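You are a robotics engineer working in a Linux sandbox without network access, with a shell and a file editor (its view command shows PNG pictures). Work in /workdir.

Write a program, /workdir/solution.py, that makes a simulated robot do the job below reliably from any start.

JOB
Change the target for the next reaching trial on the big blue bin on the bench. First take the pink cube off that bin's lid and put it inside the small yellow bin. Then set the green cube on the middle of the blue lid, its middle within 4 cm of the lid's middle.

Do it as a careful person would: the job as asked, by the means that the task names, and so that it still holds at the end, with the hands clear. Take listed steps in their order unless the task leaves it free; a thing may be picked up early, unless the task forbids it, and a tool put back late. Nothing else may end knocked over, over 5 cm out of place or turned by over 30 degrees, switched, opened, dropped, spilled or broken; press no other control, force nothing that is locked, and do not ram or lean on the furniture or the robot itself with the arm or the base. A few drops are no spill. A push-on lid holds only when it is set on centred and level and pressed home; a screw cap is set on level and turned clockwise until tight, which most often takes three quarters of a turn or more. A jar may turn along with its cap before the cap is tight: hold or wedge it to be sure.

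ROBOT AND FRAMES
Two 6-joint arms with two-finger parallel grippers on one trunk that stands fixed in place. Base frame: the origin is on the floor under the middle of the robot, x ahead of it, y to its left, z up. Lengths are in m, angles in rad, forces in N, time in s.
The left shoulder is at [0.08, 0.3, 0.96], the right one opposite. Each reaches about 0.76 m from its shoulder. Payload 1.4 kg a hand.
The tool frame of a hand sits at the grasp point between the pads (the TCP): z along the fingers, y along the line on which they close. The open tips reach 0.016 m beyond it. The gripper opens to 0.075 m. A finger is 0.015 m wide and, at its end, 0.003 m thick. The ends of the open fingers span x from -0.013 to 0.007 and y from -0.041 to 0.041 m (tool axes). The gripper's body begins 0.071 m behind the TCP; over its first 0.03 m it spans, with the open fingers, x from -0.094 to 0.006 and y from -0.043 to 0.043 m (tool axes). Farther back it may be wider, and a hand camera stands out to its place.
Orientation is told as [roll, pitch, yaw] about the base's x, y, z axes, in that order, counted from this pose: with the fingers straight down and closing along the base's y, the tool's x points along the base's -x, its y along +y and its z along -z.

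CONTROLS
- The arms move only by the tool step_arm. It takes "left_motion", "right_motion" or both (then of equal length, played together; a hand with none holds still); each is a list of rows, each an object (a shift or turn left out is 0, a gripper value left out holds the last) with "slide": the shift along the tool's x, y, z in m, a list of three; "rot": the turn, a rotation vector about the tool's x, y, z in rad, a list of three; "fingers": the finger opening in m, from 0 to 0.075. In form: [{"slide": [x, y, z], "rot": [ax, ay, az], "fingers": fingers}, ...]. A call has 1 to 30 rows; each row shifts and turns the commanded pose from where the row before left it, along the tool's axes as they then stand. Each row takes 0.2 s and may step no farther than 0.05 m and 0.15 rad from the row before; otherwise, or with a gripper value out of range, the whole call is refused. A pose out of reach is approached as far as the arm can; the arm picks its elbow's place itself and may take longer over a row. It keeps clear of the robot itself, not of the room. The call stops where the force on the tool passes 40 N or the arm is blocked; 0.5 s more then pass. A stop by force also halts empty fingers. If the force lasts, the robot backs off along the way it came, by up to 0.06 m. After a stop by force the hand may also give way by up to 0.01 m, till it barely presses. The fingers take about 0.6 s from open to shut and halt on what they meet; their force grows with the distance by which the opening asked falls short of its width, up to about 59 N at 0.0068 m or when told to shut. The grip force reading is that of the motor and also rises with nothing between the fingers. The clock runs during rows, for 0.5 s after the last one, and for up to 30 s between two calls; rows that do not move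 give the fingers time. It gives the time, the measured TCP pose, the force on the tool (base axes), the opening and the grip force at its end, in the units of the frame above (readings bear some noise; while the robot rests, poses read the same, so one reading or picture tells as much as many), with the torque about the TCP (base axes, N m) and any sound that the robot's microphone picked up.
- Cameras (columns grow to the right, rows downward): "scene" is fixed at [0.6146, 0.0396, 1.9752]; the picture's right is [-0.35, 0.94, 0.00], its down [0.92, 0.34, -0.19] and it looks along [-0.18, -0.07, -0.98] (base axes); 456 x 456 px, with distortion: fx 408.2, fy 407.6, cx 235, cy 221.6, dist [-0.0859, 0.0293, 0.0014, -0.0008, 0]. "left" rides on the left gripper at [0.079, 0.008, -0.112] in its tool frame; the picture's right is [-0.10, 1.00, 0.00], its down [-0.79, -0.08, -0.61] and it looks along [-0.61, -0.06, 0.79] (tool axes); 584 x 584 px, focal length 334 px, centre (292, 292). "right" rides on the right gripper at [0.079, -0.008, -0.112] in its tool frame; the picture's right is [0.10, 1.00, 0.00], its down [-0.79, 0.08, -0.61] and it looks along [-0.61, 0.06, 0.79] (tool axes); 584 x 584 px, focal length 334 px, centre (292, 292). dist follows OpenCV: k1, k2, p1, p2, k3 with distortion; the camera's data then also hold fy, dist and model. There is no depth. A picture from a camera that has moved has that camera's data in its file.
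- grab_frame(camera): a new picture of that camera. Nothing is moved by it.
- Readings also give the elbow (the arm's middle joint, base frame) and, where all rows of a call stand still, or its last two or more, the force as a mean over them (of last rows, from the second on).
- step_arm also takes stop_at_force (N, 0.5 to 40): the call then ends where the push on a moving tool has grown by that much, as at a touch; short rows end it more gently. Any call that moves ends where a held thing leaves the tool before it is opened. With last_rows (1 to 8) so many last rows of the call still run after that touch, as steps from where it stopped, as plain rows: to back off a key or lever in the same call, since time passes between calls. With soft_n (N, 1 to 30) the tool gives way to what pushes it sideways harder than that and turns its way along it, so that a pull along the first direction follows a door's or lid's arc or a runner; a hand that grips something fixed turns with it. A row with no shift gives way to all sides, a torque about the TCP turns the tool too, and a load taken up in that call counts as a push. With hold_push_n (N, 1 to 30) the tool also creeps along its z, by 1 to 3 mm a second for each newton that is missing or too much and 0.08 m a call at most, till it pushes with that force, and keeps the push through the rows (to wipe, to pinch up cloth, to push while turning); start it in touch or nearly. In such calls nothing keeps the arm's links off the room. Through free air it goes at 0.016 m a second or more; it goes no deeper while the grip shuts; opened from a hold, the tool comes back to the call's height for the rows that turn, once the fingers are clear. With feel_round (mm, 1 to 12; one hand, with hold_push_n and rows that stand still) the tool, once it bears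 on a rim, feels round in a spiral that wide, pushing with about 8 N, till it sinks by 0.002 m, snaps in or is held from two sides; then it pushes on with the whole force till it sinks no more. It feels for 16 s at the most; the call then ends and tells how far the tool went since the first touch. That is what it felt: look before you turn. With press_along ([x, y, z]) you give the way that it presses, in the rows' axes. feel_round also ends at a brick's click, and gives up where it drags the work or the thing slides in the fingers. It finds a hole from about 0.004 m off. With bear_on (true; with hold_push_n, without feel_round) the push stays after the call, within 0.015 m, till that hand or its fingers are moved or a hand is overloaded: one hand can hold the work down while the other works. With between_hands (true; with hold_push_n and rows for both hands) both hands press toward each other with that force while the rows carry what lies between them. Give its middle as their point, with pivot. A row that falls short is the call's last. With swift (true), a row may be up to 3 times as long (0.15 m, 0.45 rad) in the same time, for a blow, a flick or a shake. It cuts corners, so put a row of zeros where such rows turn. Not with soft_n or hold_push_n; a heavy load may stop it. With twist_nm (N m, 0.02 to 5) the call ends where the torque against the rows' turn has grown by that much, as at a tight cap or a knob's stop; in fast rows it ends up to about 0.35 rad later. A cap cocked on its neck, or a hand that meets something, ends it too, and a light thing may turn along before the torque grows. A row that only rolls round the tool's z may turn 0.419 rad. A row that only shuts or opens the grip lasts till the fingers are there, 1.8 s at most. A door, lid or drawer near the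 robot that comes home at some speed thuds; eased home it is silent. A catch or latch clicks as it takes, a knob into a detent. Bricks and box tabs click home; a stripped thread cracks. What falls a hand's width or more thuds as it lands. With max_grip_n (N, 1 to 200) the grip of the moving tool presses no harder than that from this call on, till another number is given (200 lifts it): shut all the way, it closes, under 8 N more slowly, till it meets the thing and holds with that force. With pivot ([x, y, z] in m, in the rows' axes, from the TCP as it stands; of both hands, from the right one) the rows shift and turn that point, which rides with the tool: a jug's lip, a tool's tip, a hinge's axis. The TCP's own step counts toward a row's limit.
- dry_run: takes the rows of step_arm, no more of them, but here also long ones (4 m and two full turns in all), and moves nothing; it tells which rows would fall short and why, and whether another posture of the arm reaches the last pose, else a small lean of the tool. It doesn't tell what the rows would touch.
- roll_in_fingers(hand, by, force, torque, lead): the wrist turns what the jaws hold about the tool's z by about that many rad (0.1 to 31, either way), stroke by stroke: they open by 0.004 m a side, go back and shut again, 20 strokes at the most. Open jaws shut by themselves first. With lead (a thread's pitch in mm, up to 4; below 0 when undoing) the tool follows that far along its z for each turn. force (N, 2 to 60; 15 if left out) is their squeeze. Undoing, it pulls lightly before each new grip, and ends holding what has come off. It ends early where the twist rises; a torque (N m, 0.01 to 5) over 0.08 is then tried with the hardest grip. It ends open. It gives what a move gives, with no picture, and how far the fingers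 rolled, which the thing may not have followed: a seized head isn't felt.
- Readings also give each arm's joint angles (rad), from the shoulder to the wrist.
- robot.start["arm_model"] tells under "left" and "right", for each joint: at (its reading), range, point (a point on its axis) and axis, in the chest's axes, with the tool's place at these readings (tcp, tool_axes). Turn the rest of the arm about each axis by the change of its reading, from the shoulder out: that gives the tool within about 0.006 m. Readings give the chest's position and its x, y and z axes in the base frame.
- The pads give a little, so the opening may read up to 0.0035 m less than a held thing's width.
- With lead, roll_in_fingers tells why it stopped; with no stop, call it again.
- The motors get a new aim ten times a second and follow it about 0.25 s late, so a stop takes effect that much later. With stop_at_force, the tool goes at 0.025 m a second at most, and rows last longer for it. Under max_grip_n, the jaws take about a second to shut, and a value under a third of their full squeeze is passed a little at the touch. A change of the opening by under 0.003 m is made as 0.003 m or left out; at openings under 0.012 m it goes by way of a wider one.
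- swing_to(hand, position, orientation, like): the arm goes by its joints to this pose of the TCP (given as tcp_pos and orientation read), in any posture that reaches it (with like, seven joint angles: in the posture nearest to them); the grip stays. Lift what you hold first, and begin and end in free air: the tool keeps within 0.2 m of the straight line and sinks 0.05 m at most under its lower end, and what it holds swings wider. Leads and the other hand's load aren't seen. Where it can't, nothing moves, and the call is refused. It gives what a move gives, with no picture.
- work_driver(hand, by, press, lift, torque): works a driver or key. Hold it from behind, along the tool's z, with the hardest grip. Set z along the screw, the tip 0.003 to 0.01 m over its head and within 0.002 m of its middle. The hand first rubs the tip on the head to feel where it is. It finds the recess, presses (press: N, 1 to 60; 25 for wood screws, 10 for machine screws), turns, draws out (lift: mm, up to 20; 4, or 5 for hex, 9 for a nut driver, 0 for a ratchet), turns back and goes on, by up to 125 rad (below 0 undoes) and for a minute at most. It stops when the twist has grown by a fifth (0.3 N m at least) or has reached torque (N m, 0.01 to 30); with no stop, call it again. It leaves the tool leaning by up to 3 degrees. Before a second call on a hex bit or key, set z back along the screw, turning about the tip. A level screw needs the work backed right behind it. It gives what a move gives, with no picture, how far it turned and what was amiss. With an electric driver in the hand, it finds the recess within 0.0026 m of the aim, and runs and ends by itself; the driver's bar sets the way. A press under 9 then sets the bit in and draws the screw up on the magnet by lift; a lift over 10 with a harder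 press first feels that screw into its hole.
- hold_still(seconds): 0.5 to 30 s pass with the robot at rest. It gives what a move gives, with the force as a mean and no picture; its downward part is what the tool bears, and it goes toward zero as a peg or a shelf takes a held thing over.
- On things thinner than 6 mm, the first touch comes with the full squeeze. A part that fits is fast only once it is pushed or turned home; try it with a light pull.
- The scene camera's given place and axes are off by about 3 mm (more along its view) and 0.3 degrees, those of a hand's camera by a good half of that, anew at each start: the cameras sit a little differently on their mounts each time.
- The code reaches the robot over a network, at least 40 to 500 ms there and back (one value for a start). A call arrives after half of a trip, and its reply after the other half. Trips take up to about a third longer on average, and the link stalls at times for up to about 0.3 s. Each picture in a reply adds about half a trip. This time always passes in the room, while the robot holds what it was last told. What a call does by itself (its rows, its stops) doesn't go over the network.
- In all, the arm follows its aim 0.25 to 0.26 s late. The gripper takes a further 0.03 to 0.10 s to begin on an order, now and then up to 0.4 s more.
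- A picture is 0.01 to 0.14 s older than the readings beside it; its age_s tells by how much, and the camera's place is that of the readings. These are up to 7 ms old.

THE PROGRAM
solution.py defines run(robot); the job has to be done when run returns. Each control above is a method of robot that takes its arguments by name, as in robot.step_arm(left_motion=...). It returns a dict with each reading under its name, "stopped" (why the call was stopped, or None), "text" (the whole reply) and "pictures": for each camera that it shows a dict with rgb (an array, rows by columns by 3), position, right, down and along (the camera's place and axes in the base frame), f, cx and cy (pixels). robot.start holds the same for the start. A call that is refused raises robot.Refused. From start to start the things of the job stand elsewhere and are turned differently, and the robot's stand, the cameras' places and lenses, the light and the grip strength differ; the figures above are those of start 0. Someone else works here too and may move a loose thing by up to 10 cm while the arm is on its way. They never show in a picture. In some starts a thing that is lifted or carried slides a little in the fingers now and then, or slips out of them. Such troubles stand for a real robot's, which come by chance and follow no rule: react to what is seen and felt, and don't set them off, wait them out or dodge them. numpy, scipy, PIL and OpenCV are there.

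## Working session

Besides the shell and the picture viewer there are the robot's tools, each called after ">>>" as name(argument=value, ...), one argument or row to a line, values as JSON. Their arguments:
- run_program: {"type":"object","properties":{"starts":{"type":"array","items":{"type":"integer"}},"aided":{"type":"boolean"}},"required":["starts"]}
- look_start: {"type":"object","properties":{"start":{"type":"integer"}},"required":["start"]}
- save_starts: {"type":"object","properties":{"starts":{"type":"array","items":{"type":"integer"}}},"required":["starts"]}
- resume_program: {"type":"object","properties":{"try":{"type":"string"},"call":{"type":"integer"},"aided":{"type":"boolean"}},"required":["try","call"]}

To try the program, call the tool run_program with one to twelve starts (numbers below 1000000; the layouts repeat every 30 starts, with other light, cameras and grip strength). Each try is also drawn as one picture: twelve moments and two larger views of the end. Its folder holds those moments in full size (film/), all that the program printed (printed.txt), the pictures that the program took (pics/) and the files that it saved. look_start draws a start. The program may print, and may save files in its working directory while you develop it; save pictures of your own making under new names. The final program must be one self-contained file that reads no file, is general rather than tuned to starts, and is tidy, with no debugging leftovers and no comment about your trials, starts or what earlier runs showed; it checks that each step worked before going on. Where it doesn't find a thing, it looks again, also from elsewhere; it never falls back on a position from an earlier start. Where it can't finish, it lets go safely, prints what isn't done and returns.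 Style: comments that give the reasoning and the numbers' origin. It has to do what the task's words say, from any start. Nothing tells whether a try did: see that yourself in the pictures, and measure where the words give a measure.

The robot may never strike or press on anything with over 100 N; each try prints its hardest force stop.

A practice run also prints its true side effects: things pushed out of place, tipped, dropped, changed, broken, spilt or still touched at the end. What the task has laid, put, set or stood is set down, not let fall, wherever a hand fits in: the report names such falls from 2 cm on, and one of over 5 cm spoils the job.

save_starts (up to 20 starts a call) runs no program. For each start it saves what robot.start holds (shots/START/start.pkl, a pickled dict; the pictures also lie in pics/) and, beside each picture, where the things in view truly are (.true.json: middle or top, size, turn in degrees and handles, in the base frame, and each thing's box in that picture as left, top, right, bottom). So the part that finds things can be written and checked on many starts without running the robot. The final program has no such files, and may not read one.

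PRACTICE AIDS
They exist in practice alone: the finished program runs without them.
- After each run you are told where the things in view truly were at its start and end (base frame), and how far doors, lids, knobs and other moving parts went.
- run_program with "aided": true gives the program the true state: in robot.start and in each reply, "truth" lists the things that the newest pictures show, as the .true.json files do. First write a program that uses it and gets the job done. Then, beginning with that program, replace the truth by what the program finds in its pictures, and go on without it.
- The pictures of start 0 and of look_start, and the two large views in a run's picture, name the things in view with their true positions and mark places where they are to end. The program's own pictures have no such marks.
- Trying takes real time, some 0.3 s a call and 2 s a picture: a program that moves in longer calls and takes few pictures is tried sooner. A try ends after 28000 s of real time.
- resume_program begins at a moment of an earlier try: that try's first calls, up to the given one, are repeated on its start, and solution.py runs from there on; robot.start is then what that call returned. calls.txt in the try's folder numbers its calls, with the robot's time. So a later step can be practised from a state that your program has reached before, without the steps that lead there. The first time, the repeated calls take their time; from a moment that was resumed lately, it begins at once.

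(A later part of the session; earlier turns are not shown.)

```bash
cd /workdir && wc -l src/*.py && cat src/a_geom.py
```

```text
  160 src/a_geom.py
  362 src/b_see.py
  330 src/c_move.py
   59 src/collect.py
  347 src/d_job.py
   73 src/z_dev.py
 1331 total
import itertools
from dataclasses import dataclass, field

import cv2
import numpy as np
from scipy.optimize import least_squares
from scipy.spatial import cKDTree
from scipy.spatial.transform import Rotation

# Sizes of the things, in m. They are the same wherever the things stand.
CUBE = 0.031
BENCH_Z = 0.760
LID_Z, RIM_Z = 1.038, 1.065          # the lid's sunken face and its rim
LID_HALF, LID_CORNER = np.array([0.201, 0.300]), 0.060
BOX_HALF = np.array([0.117, 0.075])   # yellow bin; its +x end is the low one
BOX_FLOOR_Z, BOX_LIP_Z, BOX_TOP_Z = 0.764, 0.832, 0.887

UP = np.array([0.0, 0.0, 1.0])
CORNERS = np.array(list(itertools.product([-1.0, 1.0], repeat=3)))


def turn(rotvec):
    return Rotation.from_rotvec(rotvec).as_matrix()


def rotvec(R):
    return Rotation.from_matrix(R).as_rotvec()


def wrap(angle, period=2 * np.pi):
    return (angle + period / 2) % period - period / 2


def tool_axes(heading, dip):
    """Fingers pointing `dip` below level toward `heading`, closing level."""
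    heading, dip = np.broadcast_arrays(heading, dip)
    z = np.stack([np.cos(dip) * np.cos(heading), np.cos(dip) * np.sin(heading), -np.sin(dip)], -1)
    y = np.stack([-np.sin(heading), np.cos(heading), np.zeros_like(heading)], -1)
    return np.stack([np.cross(y, z), y, z], -1)


def heading_dip(R):
    return np.arctan2(-R[0, 1], R[1, 1]), np.arctan2(-R[2, 2], -R[2, 0])


@dataclass
class Thing:
    """A place and a turn about the vertical, in the base frame."""
    pos: np.ndarray
    yaw: float

    def to_base(self, points):
        return np.asarray(points) @ turn(self.yaw * UP).T + self.pos

    def to_local(self, points):
        return (np.asarray(points) - self.pos) @ turn(self.yaw * UP)


def block_distance(p, low, high):
    d = np.maximum(np.asarray(low) - p, p - np.asarray(high))
    return np.linalg.norm(np.maximum(d, 0), axis=-1) + np.minimum(d.max(-1), 0)


def corner_distance(a, b):
    return np.hypot(np.maximum(a, 0), np.maximum(b, 0)) + np.minimum(np.maximum(a, b), 0)


def beyond_lid_edge(local):
    d = np.abs(local[..., :2]) - (LID_HALF - LID_CORNER)
    return corner_distance(d[..., 0], d[..., 1]) - LID_CORNER


def lid_distance(lid, points):
    p = lid.to_local(points)
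    out, z = beyond_lid_edge(p), p[..., 2]
    # The rim is 22 mm wide on top and slopes 18 mm inward on its way down.
    slope = -0.83 * (out + 0.022) + 0.555 * (z - RIM_Z)
    rim = corner_distance(np.maximum(out, slope), z - RIM_Z)
    latches = block_distance(np.abs(p), [-1, 0.29, 1.0], [0.07, 0.32, 1.06])
    return np.minimum(np.minimum(corner_distance(out, z - LID_Z), rim), latches)


def box_distance(box, points):
    p = box.to_local(points)
    p[..., 1] = np.abs(p[..., 1])
    x, y = BOX_HALF
    side, end = 0.008, 0.016  # the walls, with their posts and stacking ledge
    return np.minimum.reduce([
        block_distance(p, [-x, y - side, 0], [x, y, BOX_TOP_Z]),
        block_distance(p, [-x, -y, 0], [-x + end, y, BOX_TOP_Z]),
        block_distance(p, [x - end, -y, 0], [x, y, BOX_LIP_Z]),
        block_distance(p, [-x, -y, 0], [x, y, BOX_FLOOR_Z])])


def hand_balls(opening):
    """The hand as balls (x, y, z, radius) in the tool frame; the four at the tips come first."""
    balls = []
    y = opening / 2
    for side in (-1, 1):
        balls += [(x, side * (y + 0.002), 0.013, 0.003) for x in (0.003, -0.009)]
    for side in (-1, 1):
        balls += [(-0.002, side * (y + 0.004), -0.02, 0.008), (-0.004, side * (y + 0.005), -0.045, 0.010),
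                  (-0.04, side * (y + 0.005), -0.045, 0.010)]
        balls += [(x, side * max(0.033, y + 0.006), z, 0.012)
                  for x in (-0.005, -0.045, -0.083) for z in (-0.08, -0.095)]
    balls += [(x, 0, -0.083, 0.012) for x in (-0.005, -0.083)]
    balls += [(-0.045, 0, z, 0.035) for z in (-0.12, -0.16, -0.20)] + [(-0.105, 0, -0.166, 0.04)]
    balls += [(x, 0, -0.122, 0.006) for x in (0.01, 0.03, 0.045, 0.06, 0.07)]
    return np.array(balls)


class Kinematics:
    """Closed-form reach test: three parallel joints in a plane, then a wrist whose axes meet."""

    def __init__(self, start, side):
        model = start["arm_model"][side]
        chest = np.array(start["chest position"])
        point = np.array(model["point"]) + chest
        tcp, axes = np.array(model["tcp"]) + chest, np.array(model["tool_axes"]).T
        roll_axis = np.array(model["axis"][6])
        wrist = point[6] + roll_axis * ((point[5] - point[6]) @ roll_axis)
        self.foot = np.r_[point[0, :2], point[1, 2]]
        self.offset = np.linalg.norm(point[1] - self.foot)
        self.upper = np.linalg.norm(point[3] - point[1])
        self.fore = np.linalg.norm(point[4] - point[3])
        self.link = np.linalg.norm(wrist - point[4])
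        self.wrist = axes.T @ (wrist - tcp)
        joints = [1, 3, 4, 5, 6]
        travel = np.array(model["range"])[joints] - np.array(model["at"])[joints, None]
        self.limits = travel + self.solve(tcp, axes)[0][:, None]
        # Wrist yaw and roll reach equally far both ways, whatever their sign in the model.
        self.limits[3:] = np.diff(travel[3:]) * [-0.5, 0.5]

    def solve(self, p, R):
        """Joint angles, the stretch that is left (m), and the two ends of the forearm."""
        wrist = p + R @ self.wrist - self.foot
        out = wrist * [1, 1, 0]
        out = out / np.linalg.norm(out, axis=-1, keepdims=True)
        x, y, z = R[..., 0], R[..., 1], R[..., 2]
        pitch = np.arctan2(-z[..., 2], (z * out).sum(-1))
        r = (wrist * out).sum(-1) - self.link * np.cos(pitch) - self.offset
        h = wrist[..., 2] + self.link * np.sin(pitch)
        span = np.hypot(r, h)
        bend = np.arccos(np.clip((span**2 - self.upper**2 - self.fore**2) / (2 * self.upper * self.fore), -1, 1))
        rise = np.arctan2(h, r) + np.arctan2(self.fore * np.sin(bend), self.upper + self.fore * np.cos(bend))
        across = np.sin(pitch)[..., None] * out + np.cos(pitch)[..., None] * UP
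        angles = np.stack([-rise, bend, pitch + rise - bend,
                           np.arcsin(np.clip((z * np.cross(UP, out)).sum(-1), -1, 1)),
                           np.arctan2((y * across).sum(-1), -(x * across).sum(-1))], -1)

        def in_plane(r, h):
            return self.foot + (self.offset + r)[..., None] * out + h[..., None] * UP
        return (angles, self.upper + self.fore - span,
                in_plane(self.upper * np.cos(rise), self.upper * np.sin(rise)), in_plane(r, h))

    def slack(self, p, R):
        """How far (m) the pose lies inside the reach; a joint's range counts at 0.1 m a radian."""
        angles, stretch = self.solve(p, R)[:2]
        inside = np.minimum(angles - self.limits[:, 0], self.limits[:, 1] - angles)
        return np.minimum(stretch, 0.1 * inside.min(-1))
```

```bash
cd /workdir && cat src/b_see.py
```

```text
# ---------------------------------------------------------------- pictures

def lid_ring(inset, z):
    """Points round the lid's outline, close enough together to be cut off at a camera's plane."""
    core, radius = LID_HALF - LID_CORNER, LID_CORNER - inset
    corners = []
    for quarter, sign in enumerate([(1, 1), (-1, 1), (-1, -1), (1, -1)]):
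        angle = np.linspace(0, np.pi / 2, 7) + quarter * np.pi / 2
        corners.append(core * sign + radius * np.c_[np.cos(angle), np.sin(angle)])
    ring = np.vstack([np.vstack([a, np.linspace(a[-1], b[0], 12)])
                      for a, b in zip(corners, corners[1:] + corners[:1])])
    return np.c_[ring, np.full(len(ring), z)]


def block(low, high):
    return np.where(CORNERS > 0, high, low)


def blue_bin_parts():
    """Convex pieces that together give the outline: lid, latches, tapering tub."""
    return [np.vstack([lid_ring(0.006, RIM_Z), lid_ring(0, RIM_Z - 0.008), lid_ring(0, 1.032)]),
            block([-0.07, -0.318, 1.035], [0.07, 0.318, 1.055]),
            np.vstack([lid_ring(0.02, 1.03), lid_ring(0.035, 0.9), lid_ring(0.05, BENCH_Z)])]


def yellow_bin_parts():
    """Convex pieces: the tub up to the lip, the back wall and the two side walls."""
    x, y = BOX_HALF
    heights = [BENCH_Z, BOX_TOP_Z]

    def piece(xs, ys, zs):
        points = np.array(list(itertools.product(xs, ys, zs)))
        # The walls lean in by 3 mm toward the foot.
        points[:, :2] *= 1 - 0.003 / BOX_HALF * ((BOX_TOP_Z - points[:, 2:]) / (BOX_TOP_Z - BENCH_Z))
        return points
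    along = np.linspace(-x, x, 12)
    return [piece(along, [-y, y], [BENCH_Z, BOX_LIP_Z]), piece([-x, -x + 0.004], [-y, y], heights),
            piece(along, [-y, -y + 0.011], heights), piece(along, [y - 0.011, y], heights)]


BLUE_BIN, YELLOW_BIN = blue_bin_parts(), yellow_bin_parts()
# The cubes' edges are rounded by about 3 mm.
CUBE_POINTS = np.vstack([CORNERS * (CUBE / 2 - 0.002 * (1 - axis)) for axis in np.eye(3)])


class View:
    """One picture with its camera; `axes` holds right, down and along as columns."""

    def __init__(self, picture):
        self.rgb = cv2.GaussianBlur(np.asarray(picture["rgb"], np.float32), (0, 0), 0.7)
        self.pos = np.array(picture["position"], float)
        axes = np.array([picture["right"], picture["down"], picture["along"]], float).T
        self.axes = Rotation.from_matrix(axes).as_matrix()
        self.focal = np.array([picture["f"], picture.get("fy", picture["f"])], float)
        self.centre = np.array([picture["cx"], picture["cy"]], float) - 0.5
        self.dist = np.array(picture.get("dist", np.zeros(5)), float)
        self.hidden = np.zeros(self.rgb.shape[:2], np.uint8)

    def project(self, points):
        """Pixels of those points that lie in front of the camera."""
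        p = (np.atleast_2d(points) - self.pos) @ self.axes
        p = p[p[:, 2] > 0.015]
        xy = p[:, :2] / p[:, 2:]
        k1, k2, p1, p2, k3 = self.dist
        x, y = np.clip(xy.T, -1, 1)  # the lens formula holds only inside the picture
        r2 = x * x + y * y
        bent = np.c_[2 * p1 * x * y + p2 * (r2 + 2 * x * x), p1 * (r2 + 2 * y * y) + 2 * p2 * x * y]
        return (xy * (1 + r2 * (k1 + r2 * (k2 + r2 * k3)))[:, None] + bent) * self.focal + self.centre

    def flat(self, pixels):
        """Pixels as directions (x/z, y/z), free of the lens's distortion."""
        xy = (np.atleast_2d(pixels) - self.centre) / self.focal
        return cv2.undistortPoints(xy[:, None].astype(np.float64), np.eye(3), self.dist)[:, 0]

    def on_level(self, pixels, z):
        xy = self.flat(pixels)
        rays = np.c_[xy, np.ones(len(xy))] @ self.axes.T
        return self.pos + rays * ((z - self.pos[2]) / rays[:, 2:])

    def correct(self, tcp, twist, shift):
        """Move the camera from where it is read to where it truly is."""
        self.pos, self.axes = tcp + shift + turn(twist) @ (self.pos - tcp), turn(twist) @ self.axes

    def cover(self, parts, grow=0):
        """Mask of what these convex pieces cover, grown by so many pixels."""
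        mask = np.zeros(self.rgb.shape[:2], np.uint8)
        for part in parts:
            pixels = self.project(part)
            if len(pixels) > 2:
                cv2.fillConvexPoly(mask, cv2.convexHull(np.round(pixels).astype(np.int32)), 1)
        return dilate(mask, grow)

    def contrast(self, a, b):
        """Colour channel a against channel b, nearly free of brightness."""
        a, b = self.rgb[..., "rgb".index(a)], self.rgb[..., "rgb".index(b)]
        return (a - b) / (a + b + 12)

    def outline(self, mask, skip=0):
        """Directions along the mask's outer border, but not where it is cut off or hidden."""
        contours = cv2.findContours(mask, cv2.RETR_EXTERNAL, cv2.CHAIN_APPROX_NONE)[0]
        pixels = np.vstack([c[:, 0] for c in contours] + [np.zeros((0, 2), int)])
        inside = ((pixels > 2) & (pixels < np.array(mask.shape[::-1]) - 3)).all(1)
        pixels = pixels[inside & ((self.hidden | skip)[pixels[:, 1], pixels[:, 0]] == 0)]
        pixels = pixels[::len(pixels) // 200 + 1]
        return self.flat(pixels) if len(pixels) else np.zeros((0, 2))


def dilate(mask, pixels):
    size = 2 * int(pixels) + 1
    return cv2.dilate(mask, cv2.getStructuringElement(cv2.MORPH_ELLIPSE, (size, size)))


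def blobs(mask, least):
    """The connected parts of a mask that have at least so many pixels, largest first."""
    count, labels, stats, _ = cv2.connectedComponentsWithStats(mask.astype(np.uint8))
    area = stats[:, cv2.CC_STAT_AREA]
    return [(labels == i).astype(np.uint8) for i in sorted(range(1, count), key=lambda i: -area[i])
            if area[i] >= least]


def pixels_of(mask):
    return np.argwhere(mask)[:, ::-1]


def filled(mask):
    hull = np.zeros_like(mask)
    return cv2.fillConvexPoly(hull, cv2.convexHull(pixels_of(mask).astype(np.int32)), 1)


def outline_error(directions, parts, pos, axes):
    """How far (rad) each direction lies outside the outline of the pieces, for a camera at pos."""
    error = np.full(len(directions), 1.0)
    for part in parts:
        p = (part - pos) @ axes
        p = p[p[:, 2] > 0.015]
        if len(p) < 3:
            continue
        xy = p[:, :2] / p[:, 2:]
        hull = xy[cv2.convexHull(xy.astype(np.float32), returnPoints=False)[:, 0]]
        edge = np.roll(hull, -1, 0) - hull
        normal = np.c_[edge[:, 1], -edge[:, 0]] / (np.hypot(*edge.T)[:, None] + 1e-12)
        error = np.minimum(error, (directions @ normal.T - (hull * normal).sum(1)).max(1))
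    return error


def robust_fit(errors, guess, spread, scales=(20, 6, 2), weight=1.0):
    """Fit outline errors (px) round a guess; `spread` is how far each unknown may be expected off.

    Stray border points lose their say as the scale shrinks. Neighbouring points err alike, so
    each counts for less than one.
    """
    x = np.zeros(len(guess))
    for scale in scales:
        def residuals(x):
            e = errors(guess + x * spread) / scale
            return np.r_[np.sign(e) * np.sqrt(np.log1p(e * e)) * 0.66 * weight, x]
        x = least_squares(residuals, x, max_nfev=30, ftol=1e-3, xtol=1e-3).x
    return guess + x * spread


def agreement(errors, pixels=2.5):
    return float(np.mean(np.abs(errors) < pixels)) if len(errors) else 0.0


def blue_mask(view, least):
    """The lid's blue scores about 0.4, its rim in glare 0.1, a bluish wall up to 0.15."""
    mask = (view.contrast("b", "r") > least) & (view.contrast("g", "r") > 0.65 * least)
    return cv2.morphologyEx(mask.astype(np.uint8), cv2.MORPH_OPEN, np.ones((3, 3), np.uint8))


def yellow_mask(view):
    """Yellow has far less blue in it than the wooden bench, whose score is taken from the picture."""
    score, warmth = view.contrast("g", "b"), view.contrast("r", "g")
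    wood = (warmth > 0.04) & (score > 0.07) & (score < 0.28) & (view.rgb[..., 0] > 120)
    level = np.clip(np.median(score[wood]) + 0.12, 0.23, 0.33) if wood.sum() > 500 else 0.28
    return ((score > level) & (warmth > -0.03)).astype(np.uint8)


def outer_outline(view, mask):
    """The outline without the bays that glare, or things lying in front, cut into a mask."""
    core = cv2.erode(filled(mask), np.ones((13, 13), np.uint8), borderValue=0)
    return view.outline(mask, core)


def fit_thing(view, mask, directions, parts, z):
    """Place and turn of a thing of known shape in the fixed camera, or None if it doesn't fit."""
    if len(directions) < 40:
        return None
    seen = view.on_level(pixels_of(mask)[::5], z)[:, :2].astype(np.float32)
    middle, _, angle = cv2.minAreaRect(seen)

    def errors(x):
        pieces = [Thing(np.r_[x[:2], 0], x[2]).to_base(part) for part in parts]
        return outline_error(directions, pieces, view.pos, view.axes) * view.focal[0] + 0.5
    fits = [robust_fit(errors, np.r_[middle, np.radians(angle) + quarter * np.pi / 2], np.r_[0.2, 0.2, 0.5])
            for quarter in range(4)]
    best = min(fits, key=lambda x: np.log1p(errors(x)**2).sum())
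    return Thing(np.r_[best[:2], 0], wrap(best[2])) if agreement(errors(best)) > 0.55 else None


def find_lid(view):
    for seed in blobs(blue_mask(view, 0.16), 1500):
        # Another blue bin may stand on the floor behind the robot.
        if view.on_level(pixels_of(seed).mean(0), RIM_Z)[0, 0] > 0.3:
            mask = blobs(blue_mask(view, 0.05) & dilate(filled(seed), 14), 1)[0]
            lid = fit_thing(view, mask, outer_outline(view, mask), BLUE_BIN, RIM_Z)
            if lid is not None:
                return lid
    return None


def find_box(view, lid):
    view.hidden |= view.cover([lid.to_base(part) for part in BLUE_BIN], 3)
    for mask in blobs(yellow_mask(view), 400)[:3]:
        box = fit_thing(view, mask, view.outline(mask), YELLOW_BIN, BOX_LIP_Z)
        if box is not None:
            return box
    return None


def cube_score(view, colour):
    """Positive on the cube's colour; negative on lid, bench, walls and the yellow bin."""
    if colour == "pink":
        return np.minimum(view.contrast("r", "g") - 0.03, view.contrast("r", "g") + 1.6 * view.contrast("b", "g") - 0.06)
    return np.minimum(view.contrast("g", "b") - 0.04, 2 * (view.contrast("g", "r") + 0.005))


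def spot_cube(view, colour, region, z):
    """Middle of the best cube-sized patch of this colour in the region, at height z, or None."""
    score = cube_score(view, colour)
    size = CUBE * view.focal[0] / (view.pos[2] - z)
    if z > LID_Z:
        # In the lid's glare a cube is nearly white, but still redder or yellower than its surroundings.
        around = cv2.medianBlur(view.rgb.astype(np.uint8), 2 * int(1.6 * size) + 1) + 12.0
        r, g, b = np.moveaxis(np.log((view.rgb + 12) / around), -1, 0) / 2
        redness = view.contrast("r", "g") - 0.03
        score = np.minimum(r - g, redness + 0.04) if colour == "pink" else g - b - 2 * np.maximum(redness, 0)
    disc = cv2.getStructuringElement(cv2.MORPH_ELLIPSE, (2 * round(0.6 * size) + 1,) * 2)
    score = cv2.filter2D(np.clip(score, -0.03, 0.12).astype(np.float32), -1, disc / disc.sum()) * region
    if score.max() < (0.035 if z > LID_Z else 0.02):
        return None
    patch = max(blobs(score > 0.6 * score.max(), 1), key=lambda mask: (score * mask).max())
    if patch.sum() > 3 * size**2:
        return None
    return view.on_level(pixels_of(patch).mean(0), z)[0]


def cube_mask(view, seed):
    """Grow a patch of the cube's colour to the whole cube, its pale top and stripe included.

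    Each pixel near the patch goes to whichever is nearer in colour, the patch or the ring round it.
    """
    hull = filled(seed)
    size = np.sqrt(hull.sum())
    near = dilate(hull, 3 + 0.35 * size) > 0
    ring = (dilate(hull, 6 + 0.45 * size) > 0) & ~near
    logs = np.log(view.rgb + 12)
    light = logs.mean(-1, keepdims=True)
    look = np.concatenate([logs - light, 0.2 * light], -1)

    def distance(samples):
        samples = samples[::len(samples) // 400 + 1]
        return cKDTree(samples).query(look[near], k=5)[0].mean(1)
    inner = cv2.erode(hull, np.ones((3, 3), np.uint8)) > 0
    mask = np.zeros_like(seed)
    mask[near] = distance(look[inner & (view.hidden == 0) | (seed > 0)]) < distance(look[ring])
    mask = cv2.morphologyEx(mask | seed, cv2.MORPH_OPEN, np.ones((5, 5), np.uint8))
    return filled(max(blobs(mask, 1) or [seed], key=lambda b: (b & seed).sum()))


def hand_parts(opening):
    """Convex pieces of the gripper in the tool frame, as they stand before its own camera."""
    y = opening / 2
    parts = [block([-0.094, -0.046, -0.16], [-0.005, 0.046, -0.071]),
             block([-0.02, -0.05, -0.078], [0.006, 0.05, -0.066])]
    for side in (-1, 1):
        parts.append(np.vstack([block([-0.010, y, 0.016], [0.004, y + 0.002, 0.016]),
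                                block([-0.094, y, -0.071], [0.006, y + 0.023, -0.06])]) * [1, side, 1])
    return parts


def cube_patches(view, colour):
    """Masks of the cube's colour in a hand's picture, each with the place that its size tells."""
    found = []
    for seed in blobs((cube_score(view, colour) > 0) & (view.hidden == 0), 120)[:4]:
        mask = cube_mask(view, seed)
        ray = np.r_[view.flat(pixels_of(mask).mean(0))[0], 1]
        # Seen aslant, a cube covers about 1.4 times the area of a face.
        depth = view.focal[0] * CUBE * np.sqrt(1.4 * np.linalg.norm(ray) / mask.sum())
        found.append((mask, view.pos + view.axes @ ray * depth))
    return found


def lid_outline(view, lid):
    """The blue bin's outline in a hand's picture, within 9 degrees of where it is expected."""
    masks = blobs(blue_mask(view, 0.18) & (view.hidden == 0), 2000)
    if not masks:
        return np.zeros((0, 2))
    directions = outer_outline(view, masks[0])
    error = outline_error(directions, [lid.to_base(part) for part in BLUE_BIN], view.pos, view.axes)
    return directions[np.abs(error) < np.radians(9)]


def box_outline(view, mask):
    """The yellow bin's outline; what lies in it at the picture's edge makes no bay in that."""
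    frame = filled(mask)
    frame[2:-2, 2:-2] = 0
    return view.outline(mask | frame)


def box_contents(view, box):
    """Places (in the bin's frame) where its floor is not plain yellow: other things lie there."""
    x, y = BOX_HALF - 0.015
    floor = view.cover([box.to_base(block([-x, -y, BOX_FLOOR_Z], [x, y, BOX_FLOOR_Z]))]) > view.hidden
    if floor.sum() < 500:
        return np.zeros((0, 3))
    yellow = view.contrast("g", "b")
    # Shadows keep the floor's hue; the cubes' faces and stripes have half of it or less.
    other = floor & (yellow < 0.55 * np.median(yellow[floor]))
    other = cv2.morphologyEx(other.astype(np.uint8), cv2.MORPH_OPEN, np.ones((5, 5), np.uint8))
    if not other.any():
        return np.zeros((0, 3))
    tops = box.to_local(view.on_level(pixels_of(other), BOX_FLOOR_Z + CUBE))
    return np.unique(np.round(tops, 2), axis=0) * [1, 1, 0] + (BOX_FLOOR_Z + CUBE / 2) * UP


@dataclass
class Target:
    """A thing to be fitted: its expected pose, its shape, its outline in the picture, and by how
    much its x, y, z and yaw may be off."""
    thing: Thing
    parts: list
    outline: np.ndarray
    spread: tuple
    share: float = 0.0  # how much of the outline fits


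def fit_hand_view(view, tcp, targets):
    """Fit the targets' poses, and the hand's remaining turn and shift, to one picture.

    The readings are off by some millimetres and 2 to 6 degrees. A bin's far-flung outline
    fixes the turn; a thing's size and its resting height fix the height of the hand.
    """
    guess = np.concatenate([np.zeros(6)] + [np.r_[t.thing.pos, t.thing.yaw] for t in targets])
    spread = np.concatenate([[0.04, 0.04, 0.015, 0.002, 0.002, 0.006]] + [t.spread for t in targets])

    def things(x):
        return [Thing(y[:3], y[3]) for y in x[6:].reshape(-1, 4)]

    def errors(x):
        R = turn(x[:3])
        pos, axes = tcp + x[3:6] + R @ (view.pos - tcp), R @ view.axes
        return [outline_error(t.outline, [thing.to_base(part) for part in t.parts], pos, axes) * view.focal[0] + 0.5
                for t, thing in zip(targets, things(x))]
    # Each outline counts as much as 50 points, however long it is.
    weight = np.concatenate([np.full(len(t.outline), np.sqrt(50 / max(len(t.outline), 50))) for t in targets])
    x = robust_fit(lambda x: np.concatenate(errors(x)), guess, spread, (25, 10, 3), weight)
    for target, thing, error in zip(targets, things(x), errors(x)):
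        target.thing, target.share = thing, agreement(error, 4)
    return x[:3], x[3:6]
```

```bash
cd /workdir && cat src/c_move.py
```

```text
# ---------------------------------------------------------------- moving
# A pose is (x, y, z, heading, dip) of the TCP where it truly is; the fingers close level.

TIP_GAP, BODY_GAP = 0.005, 0.013  # wanted gaps; a 3 degree error moves the camera by 8 mm
TRAVEL_GAP = 0.028                # under way the arm strays by a centimetre, and the bins are light
LEAST_SLACK = 0.005               # nearer to full stretch than this, the elbow doesn't come to rest
LEAST_ROOM = 0.35                 # no pose is used that keeps less than this share of them


class Setback(Exception):
    """A step did not work out. The job goes on from a new look."""


@dataclass
class World:
    """What has been seen so far."""
    lid: Thing = None
    box: Thing = None
    cubes: dict = field(default_factory=dict)
    contents: np.ndarray = field(default_factory=lambda: np.zeros((0, 3)))

    def distance(self, points, but=None):
        """Distance from each point to the nearest thing, leaving out the cube of one colour."""
        found = [points[..., 2] - BENCH_Z]
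        if self.lid is None:
            found.append(block_distance(points, [0.35, -1, 0], [2, 0.2, RIM_Z]))
        else:
            found.append(lid_distance(self.lid, points))
        if self.box is not None:
            found.append(box_distance(self.box, points))
            if len(self.contents):
                found.append(cKDTree(self.box.to_base(self.contents)).query(points)[0] - CUBE / 2)
        for colour, cube in self.cubes.items():
            if colour != but:
                found.append(block_distance(cube.to_local(points), -CUBE / 2, CUBE / 2))
        return np.minimum.reduce(found)

    def floor_under(self, point):
        """Height of the surface on which a thing at this point lies or would land."""
        if point[2] > LID_Z - 0.05 and beyond_lid_edge(self.lid.to_local(point)) < 0:
            return LID_Z
        if self.box is not None and (np.abs(self.box.to_local(point)[:2]) < BOX_HALF).all():
            return BOX_FLOOR_Z
        return BENCH_Z


@dataclass
class Load:
    """A cube in the fingers: its middle in the tool frame, and the dip at which it is level."""
    colour: str
    offset: np.ndarray
    dip: float


def axes_of(pose):
    return tool_axes(pose[..., 3], pose[..., 4])


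def stride(step):
    """Length of a change of pose; a radian counts as 0.25 m, the length of the hand."""
    return np.linalg.norm(step * [1, 1, 1, 0.25, 0.25], axis=-1)


def shortfall(value, wanted, scale):
    return (np.maximum(wanted - value, 0) / scale)**2


class Arm:
    def __init__(self, robot, side, world):
        self.robot, self.side, self.world = robot, side, world
        self.sign = 1 if side == "left" else -1
        self.kinematics = Kinematics(robot.start, side)
        self.twist, self.shift = np.zeros(3), np.zeros(3)  # the true hand against its reading
        self.load = None
        self.note(robot.start)
        self.aim = self.tcp, self.axes  # the commanded pose, from which the rows count
        self.mount = self.axes.T @ (robot.start["pictures"][side]["position"] - self.tcp)

    def note(self, reply):
        self.tcp = np.array(reply[self.side + "_tcp_pos"], float)
        turned = Rotation.from_euler("xyz", reply[self.side + "_orientation"]).as_matrix()
        self.axes = turned @ np.diag([-1.0, 1.0, -1.0])
        self.opening = reply[self.side + "_opening"]

    def true_axes(self):
        return turn(self.twist) @ self.axes

    def where(self):
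        return np.r_[self.tcp + self.shift, heading_dip(self.true_axes())]

    def as_read(self, pose):
        return pose[..., :3] - self.shift, turn(-self.twist) @ axes_of(pose)

    def slack(self, pose):
        return self.kinematics.slack(*self.as_read(pose))

    def room(self, pose, opening, but=None, offset=None, gap=0.0):
        """The narrowest gap to anything, as a share of the wanted gap; `offset` adds a held cube."""
        balls = np.vstack([hand_balls(opening), np.r_[self.mount + [0.008, 0, -0.010], 0.014]])
        wanted = np.r_[[TIP_GAP] * 4, [BODY_GAP] * (len(balls) - 4)]
        if offset is not None:
            balls, wanted = np.vstack([balls, np.r_[offset, 0.02]]), np.r_[wanted, TIP_GAP]
        points = pose[..., None, :3] + np.einsum("...ij,kj->...ki", axes_of(pose), balls[:, :3])
        hand = ((self.world.distance(points, but) - balls[:, 3]) / np.maximum(wanted, gap)).min(-1)
        forearm = np.linspace(*self.kinematics.solve(*self.as_read(pose))[2:], 6)
        return np.minimum(hand, (self.world.distance(forearm, but).min(0) - 0.045) / max(BODY_GAP, gap))

    def strain(self, pose, opening, but=None, offset=None):
        """Cost of poses that are tight or near the end of the reach; infinite beyond either."""
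        slack = self.slack(pose)
        cost, able = np.full(slack.shape, np.inf), slack > LEAST_SLACK
        room = self.room(pose[able], opening, but, offset)
        cost[able] = np.where(room < LEAST_ROOM, np.inf, shortfall(room, 1.3, 0.3))
        return cost + shortfall(slack, 0.015, 0.006)

    def sees(self, pose, cube):
        """Whether from these poses the camera sees the foot of a cube over the lid's rim."""
        camera = pose[..., :3] + axes_of(pose) @ self.mount
        toward = (camera - cube) * [1, 1, 0]
        foot = cube + CUBE / 2 * (toward / np.linalg.norm(toward, axis=-1, keepdims=True) - UP)
        return lid_distance(self.world.lid, np.linspace(camera, foot, 24)[:-4]).min(0) > 0.001

    def send(self, rows, **options):
        """Play rows; tell why they were stopped, if they were, and raise where the cube is lost."""
        for first in range(0, len(rows), 30):
            reply = self.robot.step_arm(**{self.side + "_motion": rows[first:first + 30]}, **options)
            self.note(reply)
            if reply["stopped"] or "out of reach" in reply["text"]:
                self.aim = self.tcp, self.axes
            if self.load and not holds_cube(self.opening):
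                colour, self.load = self.load.colour, None
                self.world.cubes[colour] = Thing(self.where()[:3], 0.0)
                raise Setback(f"The {colour} cube slipped out of the fingers.")
            if reply["stopped"]:
                return reply["stopped"]
        return None

    def play(self, corners, step, trim):
        """Go straight from corner to corner, easing in and out so that the soft joints don't swing.

        The arm rests off its aim; `trim` is the share of that error which is taken to last.
        """
        poses = [self.where()]
        for corner in corners:
            count = int(max(np.ceil(stride(corner - poses[-1]) / step), 3))
            t = np.linspace(0, 1, count + 1)[1:, None]
            poses.extend(poses[-1] + t * t * (3 - 2 * t) * (corner - poses[-1]))
        places, axes = self.as_read(np.array(poses))
        p, R = self.aim
        lag = np.r_[p - self.tcp, rotvec(R @ self.axes.T)]
        # Friction explains 12 mm at most; to aim farther off would only press on something.
        lag *= min(trim, 0.012 / max(np.linalg.norm(lag[:3]), 1e-6))
        offsets = np.linspace(np.r_[p - places[0], rotvec(R @ axes[0].T)], lag, len(poses))
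        rows = []
        for place, axis, offset in list(zip(places, axes, offsets))[1:]:
            next_p, next_R = place + offset[:3], turn(offset[3:]) @ axis
            rows.append({"slide": (R.T @ (next_p - p)).tolist(), "rot": rotvec(R.T @ next_R).tolist()})
            p, R = next_p, next_R
        self.aim = p, R
        return self.send(rows + [{}])

    def follow(self, corners, step=0.02, trim=0.0):
        """Play a way. A hand that is stopped, or ends far off, backs away, for it has met something."""
        start = self.where()
        stopped = self.play(corners, step, trim)
        if stopped or stride(self.where() - corners[-1]) > 0.022:
            here, way = self.where(), np.vstack([start, corners])
            leg = np.argmin(np.linalg.norm(np.linspace(way[:-1], way[1:], 30)[..., :3] - here[:3], axis=-1).min(0))
            back = way[leg] - way[leg + 1]
            self.aim = self.tcp, self.axes
            self.play([here + back * 0.03 / max(stride(back), 0.03) + np.r_[0.01 * UP, 0, 0]], 0.01, 0.0)
            self.aim = self.tcp, self.axes
            raise Setback(f"The {self.side} arm didn't get where it was sent. {stopped or ''}")

    def settle(self, pose):
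        """Go the last centimetres to a pose, and take out what the joints' friction leaves."""
        for _ in range(3):
            self.follow([pose], step=0.006, trim=0.8)
            if stride(self.where() - pose) < 0.004:
                break

    def travel(self, goal):
        """Go to a pose by the shortest of many two-corner ways that stays clear and in reach."""
        start = self.where()
        if stride(goal - start) < 0.003:
            return
        shoulder = self.kinematics.foot
        ways = []
        for shares, level, pull, lean in itertools.product(
                [(0.33, 0.67), (0, 1), (0, 0.6), (0.4, 1), (0.75, 1), (0, 0.25)],
                [-1, -0.02, 0, 0.025, 0.06, 0.12], [0, 0.06, 0.15, 0.3], [0, -0.2]):
            corners = start + np.array(shares)[:, None] * (goal - start)
            corners[:, 2] = np.maximum(corners[:, 2], max(start[2], goal[2]) + level)
            corners[:, :2] += pull * (shoulder[:2] - corners[:, :2])
            corners[:, 4] += lean
            ways.append([start, *corners, goal])
        ways = np.array(ways)
        poses = np.linspace(ways[:, :-1], ways[:, 1:], 12, axis=2).reshape(len(ways), -1, 5)
        lengths = stride(np.diff(ways, axis=1))
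        colour, offset = (self.load.colour, self.load.offset) if self.load else (None, None)
        room, slack = self.room(poses, self.opening, colour, offset, TRAVEL_GAP), self.slack(poses)
        tight = shortfall(room, 1.0, 0.2) + shortfall(slack, 0.015, 0.005)
        cost = lengths.sum(1) + (tight * np.repeat(lengths, 12, axis=1)).sum(1) / 12
        # A way may be as tight as its ends, which are given, but no tighter.
        cost[room.min(1) < min(0.6, room[0, 0], room[0, -1]) - 0.1] = np.inf
        cost[slack.min(1) < min(LEAST_SLACK, slack[0, 0], slack[0, -1]) - 0.002] = np.inf
        best = int(np.argmin(cost))
        if np.isinf(cost[best]):
            raise Setback(f"The {self.side} arm has no clear way.")
        self.follow([goal] if best == 0 else ways[best, 1:][lengths[best] > 1e-4])

    def set_fingers(self, opening, **options):
        self.send([{"fingers": opening}, {}, {}], **options)

    def look(self):
        """A picture from the hand at rest, its camera put where it is known to truly be."""
        for _ in range(4):
            view = View(self.robot.grab_frame(camera=self.side)["pictures"][self.side])
            if np.linalg.norm(view.pos - self.tcp - self.axes @ self.mount) < 0.002:
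                break
            self.note(self.robot.hold_still(seconds=0.5))
        view.hidden = view.cover([part @ self.axes.T + self.tcp for part in hand_parts(self.opening)], 9)
        if self.load:
            near = view.cover([(self.load.offset + CORNERS * 0.03) @ self.axes.T + self.tcp])
            for seed in blobs((cube_score(view, self.load.colour) > 0) & near, 300)[:1]:
                view.hidden |= dilate(cube_mask(view, seed), 7)
        view.correct(self.tcp, self.twist, self.shift)
        return view

    def plausible(self, twist, shift):
        """Whether the hand can be off by this much more: in all, by 8 degrees and 25 mm at most."""
        return np.linalg.norm(self.twist + twist) < np.radians(8) and abs(self.shift[2] + shift[2]) < 0.025

    def learn(self, twist, shift):
        self.twist, self.shift = rotvec(turn(twist) @ turn(self.twist)), self.shift + shift


def holds_cube(opening):
    """The pads give 3.5 mm; a cube gripped across its edges measures up to 44 mm."""
    return 0.022 < opening < 0.045


# ---------------------------------------------------------------- planning

HEADINGS, DIPS = np.radians(np.arange(-90, 91, 5)), np.radians(np.arange(24, 89, 2))
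GRIP_OFFSET = np.array([-0.002, 0.0, 0.008])  # the cube's middle between the pads
STEEP = np.radians(60)                        # a dip at which the hand is well clear of the surface
WIDE, NARROW = 0.066, 0.048                   # openings: 17 mm a side to spare, or 8 mm by a wall


@dataclass
class Plan:
    """A pose at a cube, and the pose from which the hand goes straight in and to which it returns."""
    cost: float = np.inf
    pose: np.ndarray = None
    standoff: np.ndarray = None
    opening: float = WIDE
    cube: np.ndarray = None


def grid(*values):
    """All combinations of the values' rows."""
    picks = np.meshgrid(*[np.arange(len(v)) for v in values], indexing="ij")
    return [np.asarray(v)[pick.ravel()] for v, pick in zip(values, picks)]


def best_plan(arm, colour, middles, offsets, headings, dips, cost, opening):
    """Of these ways to have a cube in the hand, the best one that has a straight way in and out."""
    poses = np.c_[middles - np.einsum("nij,nj->ni", tool_axes(headings, dips), offsets), headings, dips]
    fair = np.flatnonzero(cost < 12)
    cost = cost[fair] + arm.strain(poses[fair], opening, colour)
    order = [i for i in np.argsort(cost)[:120:3] if np.isfinite(cost[i])]
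    if not order:
        return Plan()
    pick, rise, lean = grid(order, np.radians([30, 40, 50, 60, 70, 85]), np.radians([0, -6, -12, -20]))
    cost, pick = cost[pick], fair[pick]
    poses, middles = poses[pick], middles[pick]
    # Below the lid the standoff is higher than the yellow bin, wherever that may have been pushed.
    length = 0.07 if middles[0, 2] > LID_Z else 0.15
    back = np.c_[-np.cos(rise) * np.cos(poses[:, 3]), -np.cos(rise) * np.sin(poses[:, 3]), np.sin(rise)]
    standoffs = poses + np.c_[length * back, np.zeros(len(back)), lean]
    line = np.linspace(poses + 0.02 / length * (standoffs - poses), standoffs, round(length / 0.014))
    cost = (cost + arm.strain(line, opening, colour, GRIP_OFFSET).mean(0) + ((rise - 1.0) / 0.5)**2
            + (lean / 0.25)**2 + 5 * ~arm.sees(standoffs, middles))
    best = np.argmin(cost)
    return Plan(cost[best], poses[best], standoffs[best], opening, middles[best])


def plan_grip(arm, colour, cube, dip):
    """How to take a cube by two faces, at a dip near that at which it will be set down."""
    # Near the end of the reach the cube is taken nearer the fingertips.
    offsets = [GRIP_OFFSET + [x, 0, z] for x in (0, 0.004, 0.008) for z in (-0.004, 0, 0.003, 0.006)]
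    offsets, headings, dips = grid(offsets, HEADINGS, DIPS)
    cost = ((wrap(headings - cube.yaw, np.pi / 2) / 0.2)**2 + ((dips - dip) / 0.3)**2
            + (((offsets - GRIP_OFFSET) / [0.007, 1, 0.005])**2).sum(1))
    middles = np.tile(cube.pos, (len(cost), 1))
    plan = best_plan(arm, colour, middles, offsets, headings, dips, cost, WIDE)
    if plan.cost > 4:
        narrow = best_plan(arm, colour, middles, offsets, headings, dips, cost + 2, NARROW)
        plan = min(plan, narrow, key=lambda p: p.cost)
    return plan


def plan_place(arm, load, spots, heading=None):
    """How to set a cube down, nearly flat, on one of the spots (x, y, z of the surface, cost).

    A load without a dip is one not yet picked up, which can still be taken to suit.
    """
    spots, headings, dips = grid(spots, HEADINGS, DIPS)
    tilt = np.zeros(len(dips)) if load.dip is None else dips - load.dip
    middles = spots[:, :3] + np.outer(CUBE / 2 * (np.cos(tilt) + np.abs(np.sin(tilt))), UP)
    # Tilted by less than 45 degrees, a cube settles on the face that it stood on.
    cost = spots[:, 3] + (tilt / 0.25)**2 + 99 * (np.abs(tilt) > np.radians(33)) + ((dips - STEEP) / 0.6)**2
    if heading is not None:
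        cost += ((headings - heading) / 0.1)**2
    return best_plan(arm, load.colour, middles, np.tile(load.offset, (len(cost), 1)), headings, dips, cost, NARROW)


def plan_relay(colour, giver, giver_dip, taker, taker_dip, spots):
    """Cost, spot and heading at which one arm best sets a cube down for the other to take."""
    spot, headings, dips = grid(spots, HEADINGS, DIPS)
    poses = np.c_[spot[:, :3] + CUBE / 2 * UP - tool_axes(headings, dips) @ GRIP_OFFSET, headings, dips]
    give, take = [(arm.strain(poses, WIDE, colour) + ((dips - dip) / 0.25)**2).reshape(len(spots), -1, len(DIPS)).min(2)
                  for arm, dip in ((giver, giver_dip), (taker, taker_dip))]
    skew = (wrap(HEADINGS[:, None] - HEADINGS, np.pi / 2) / 0.2)**2
    cost = spots[:, 3:] + give + (take[:, None] + skew).min(2)
    i, j = np.unravel_index(np.argmin(cost), cost.shape)
    return cost[i, j], spots[i:i + 1], HEADINGS[j]
```

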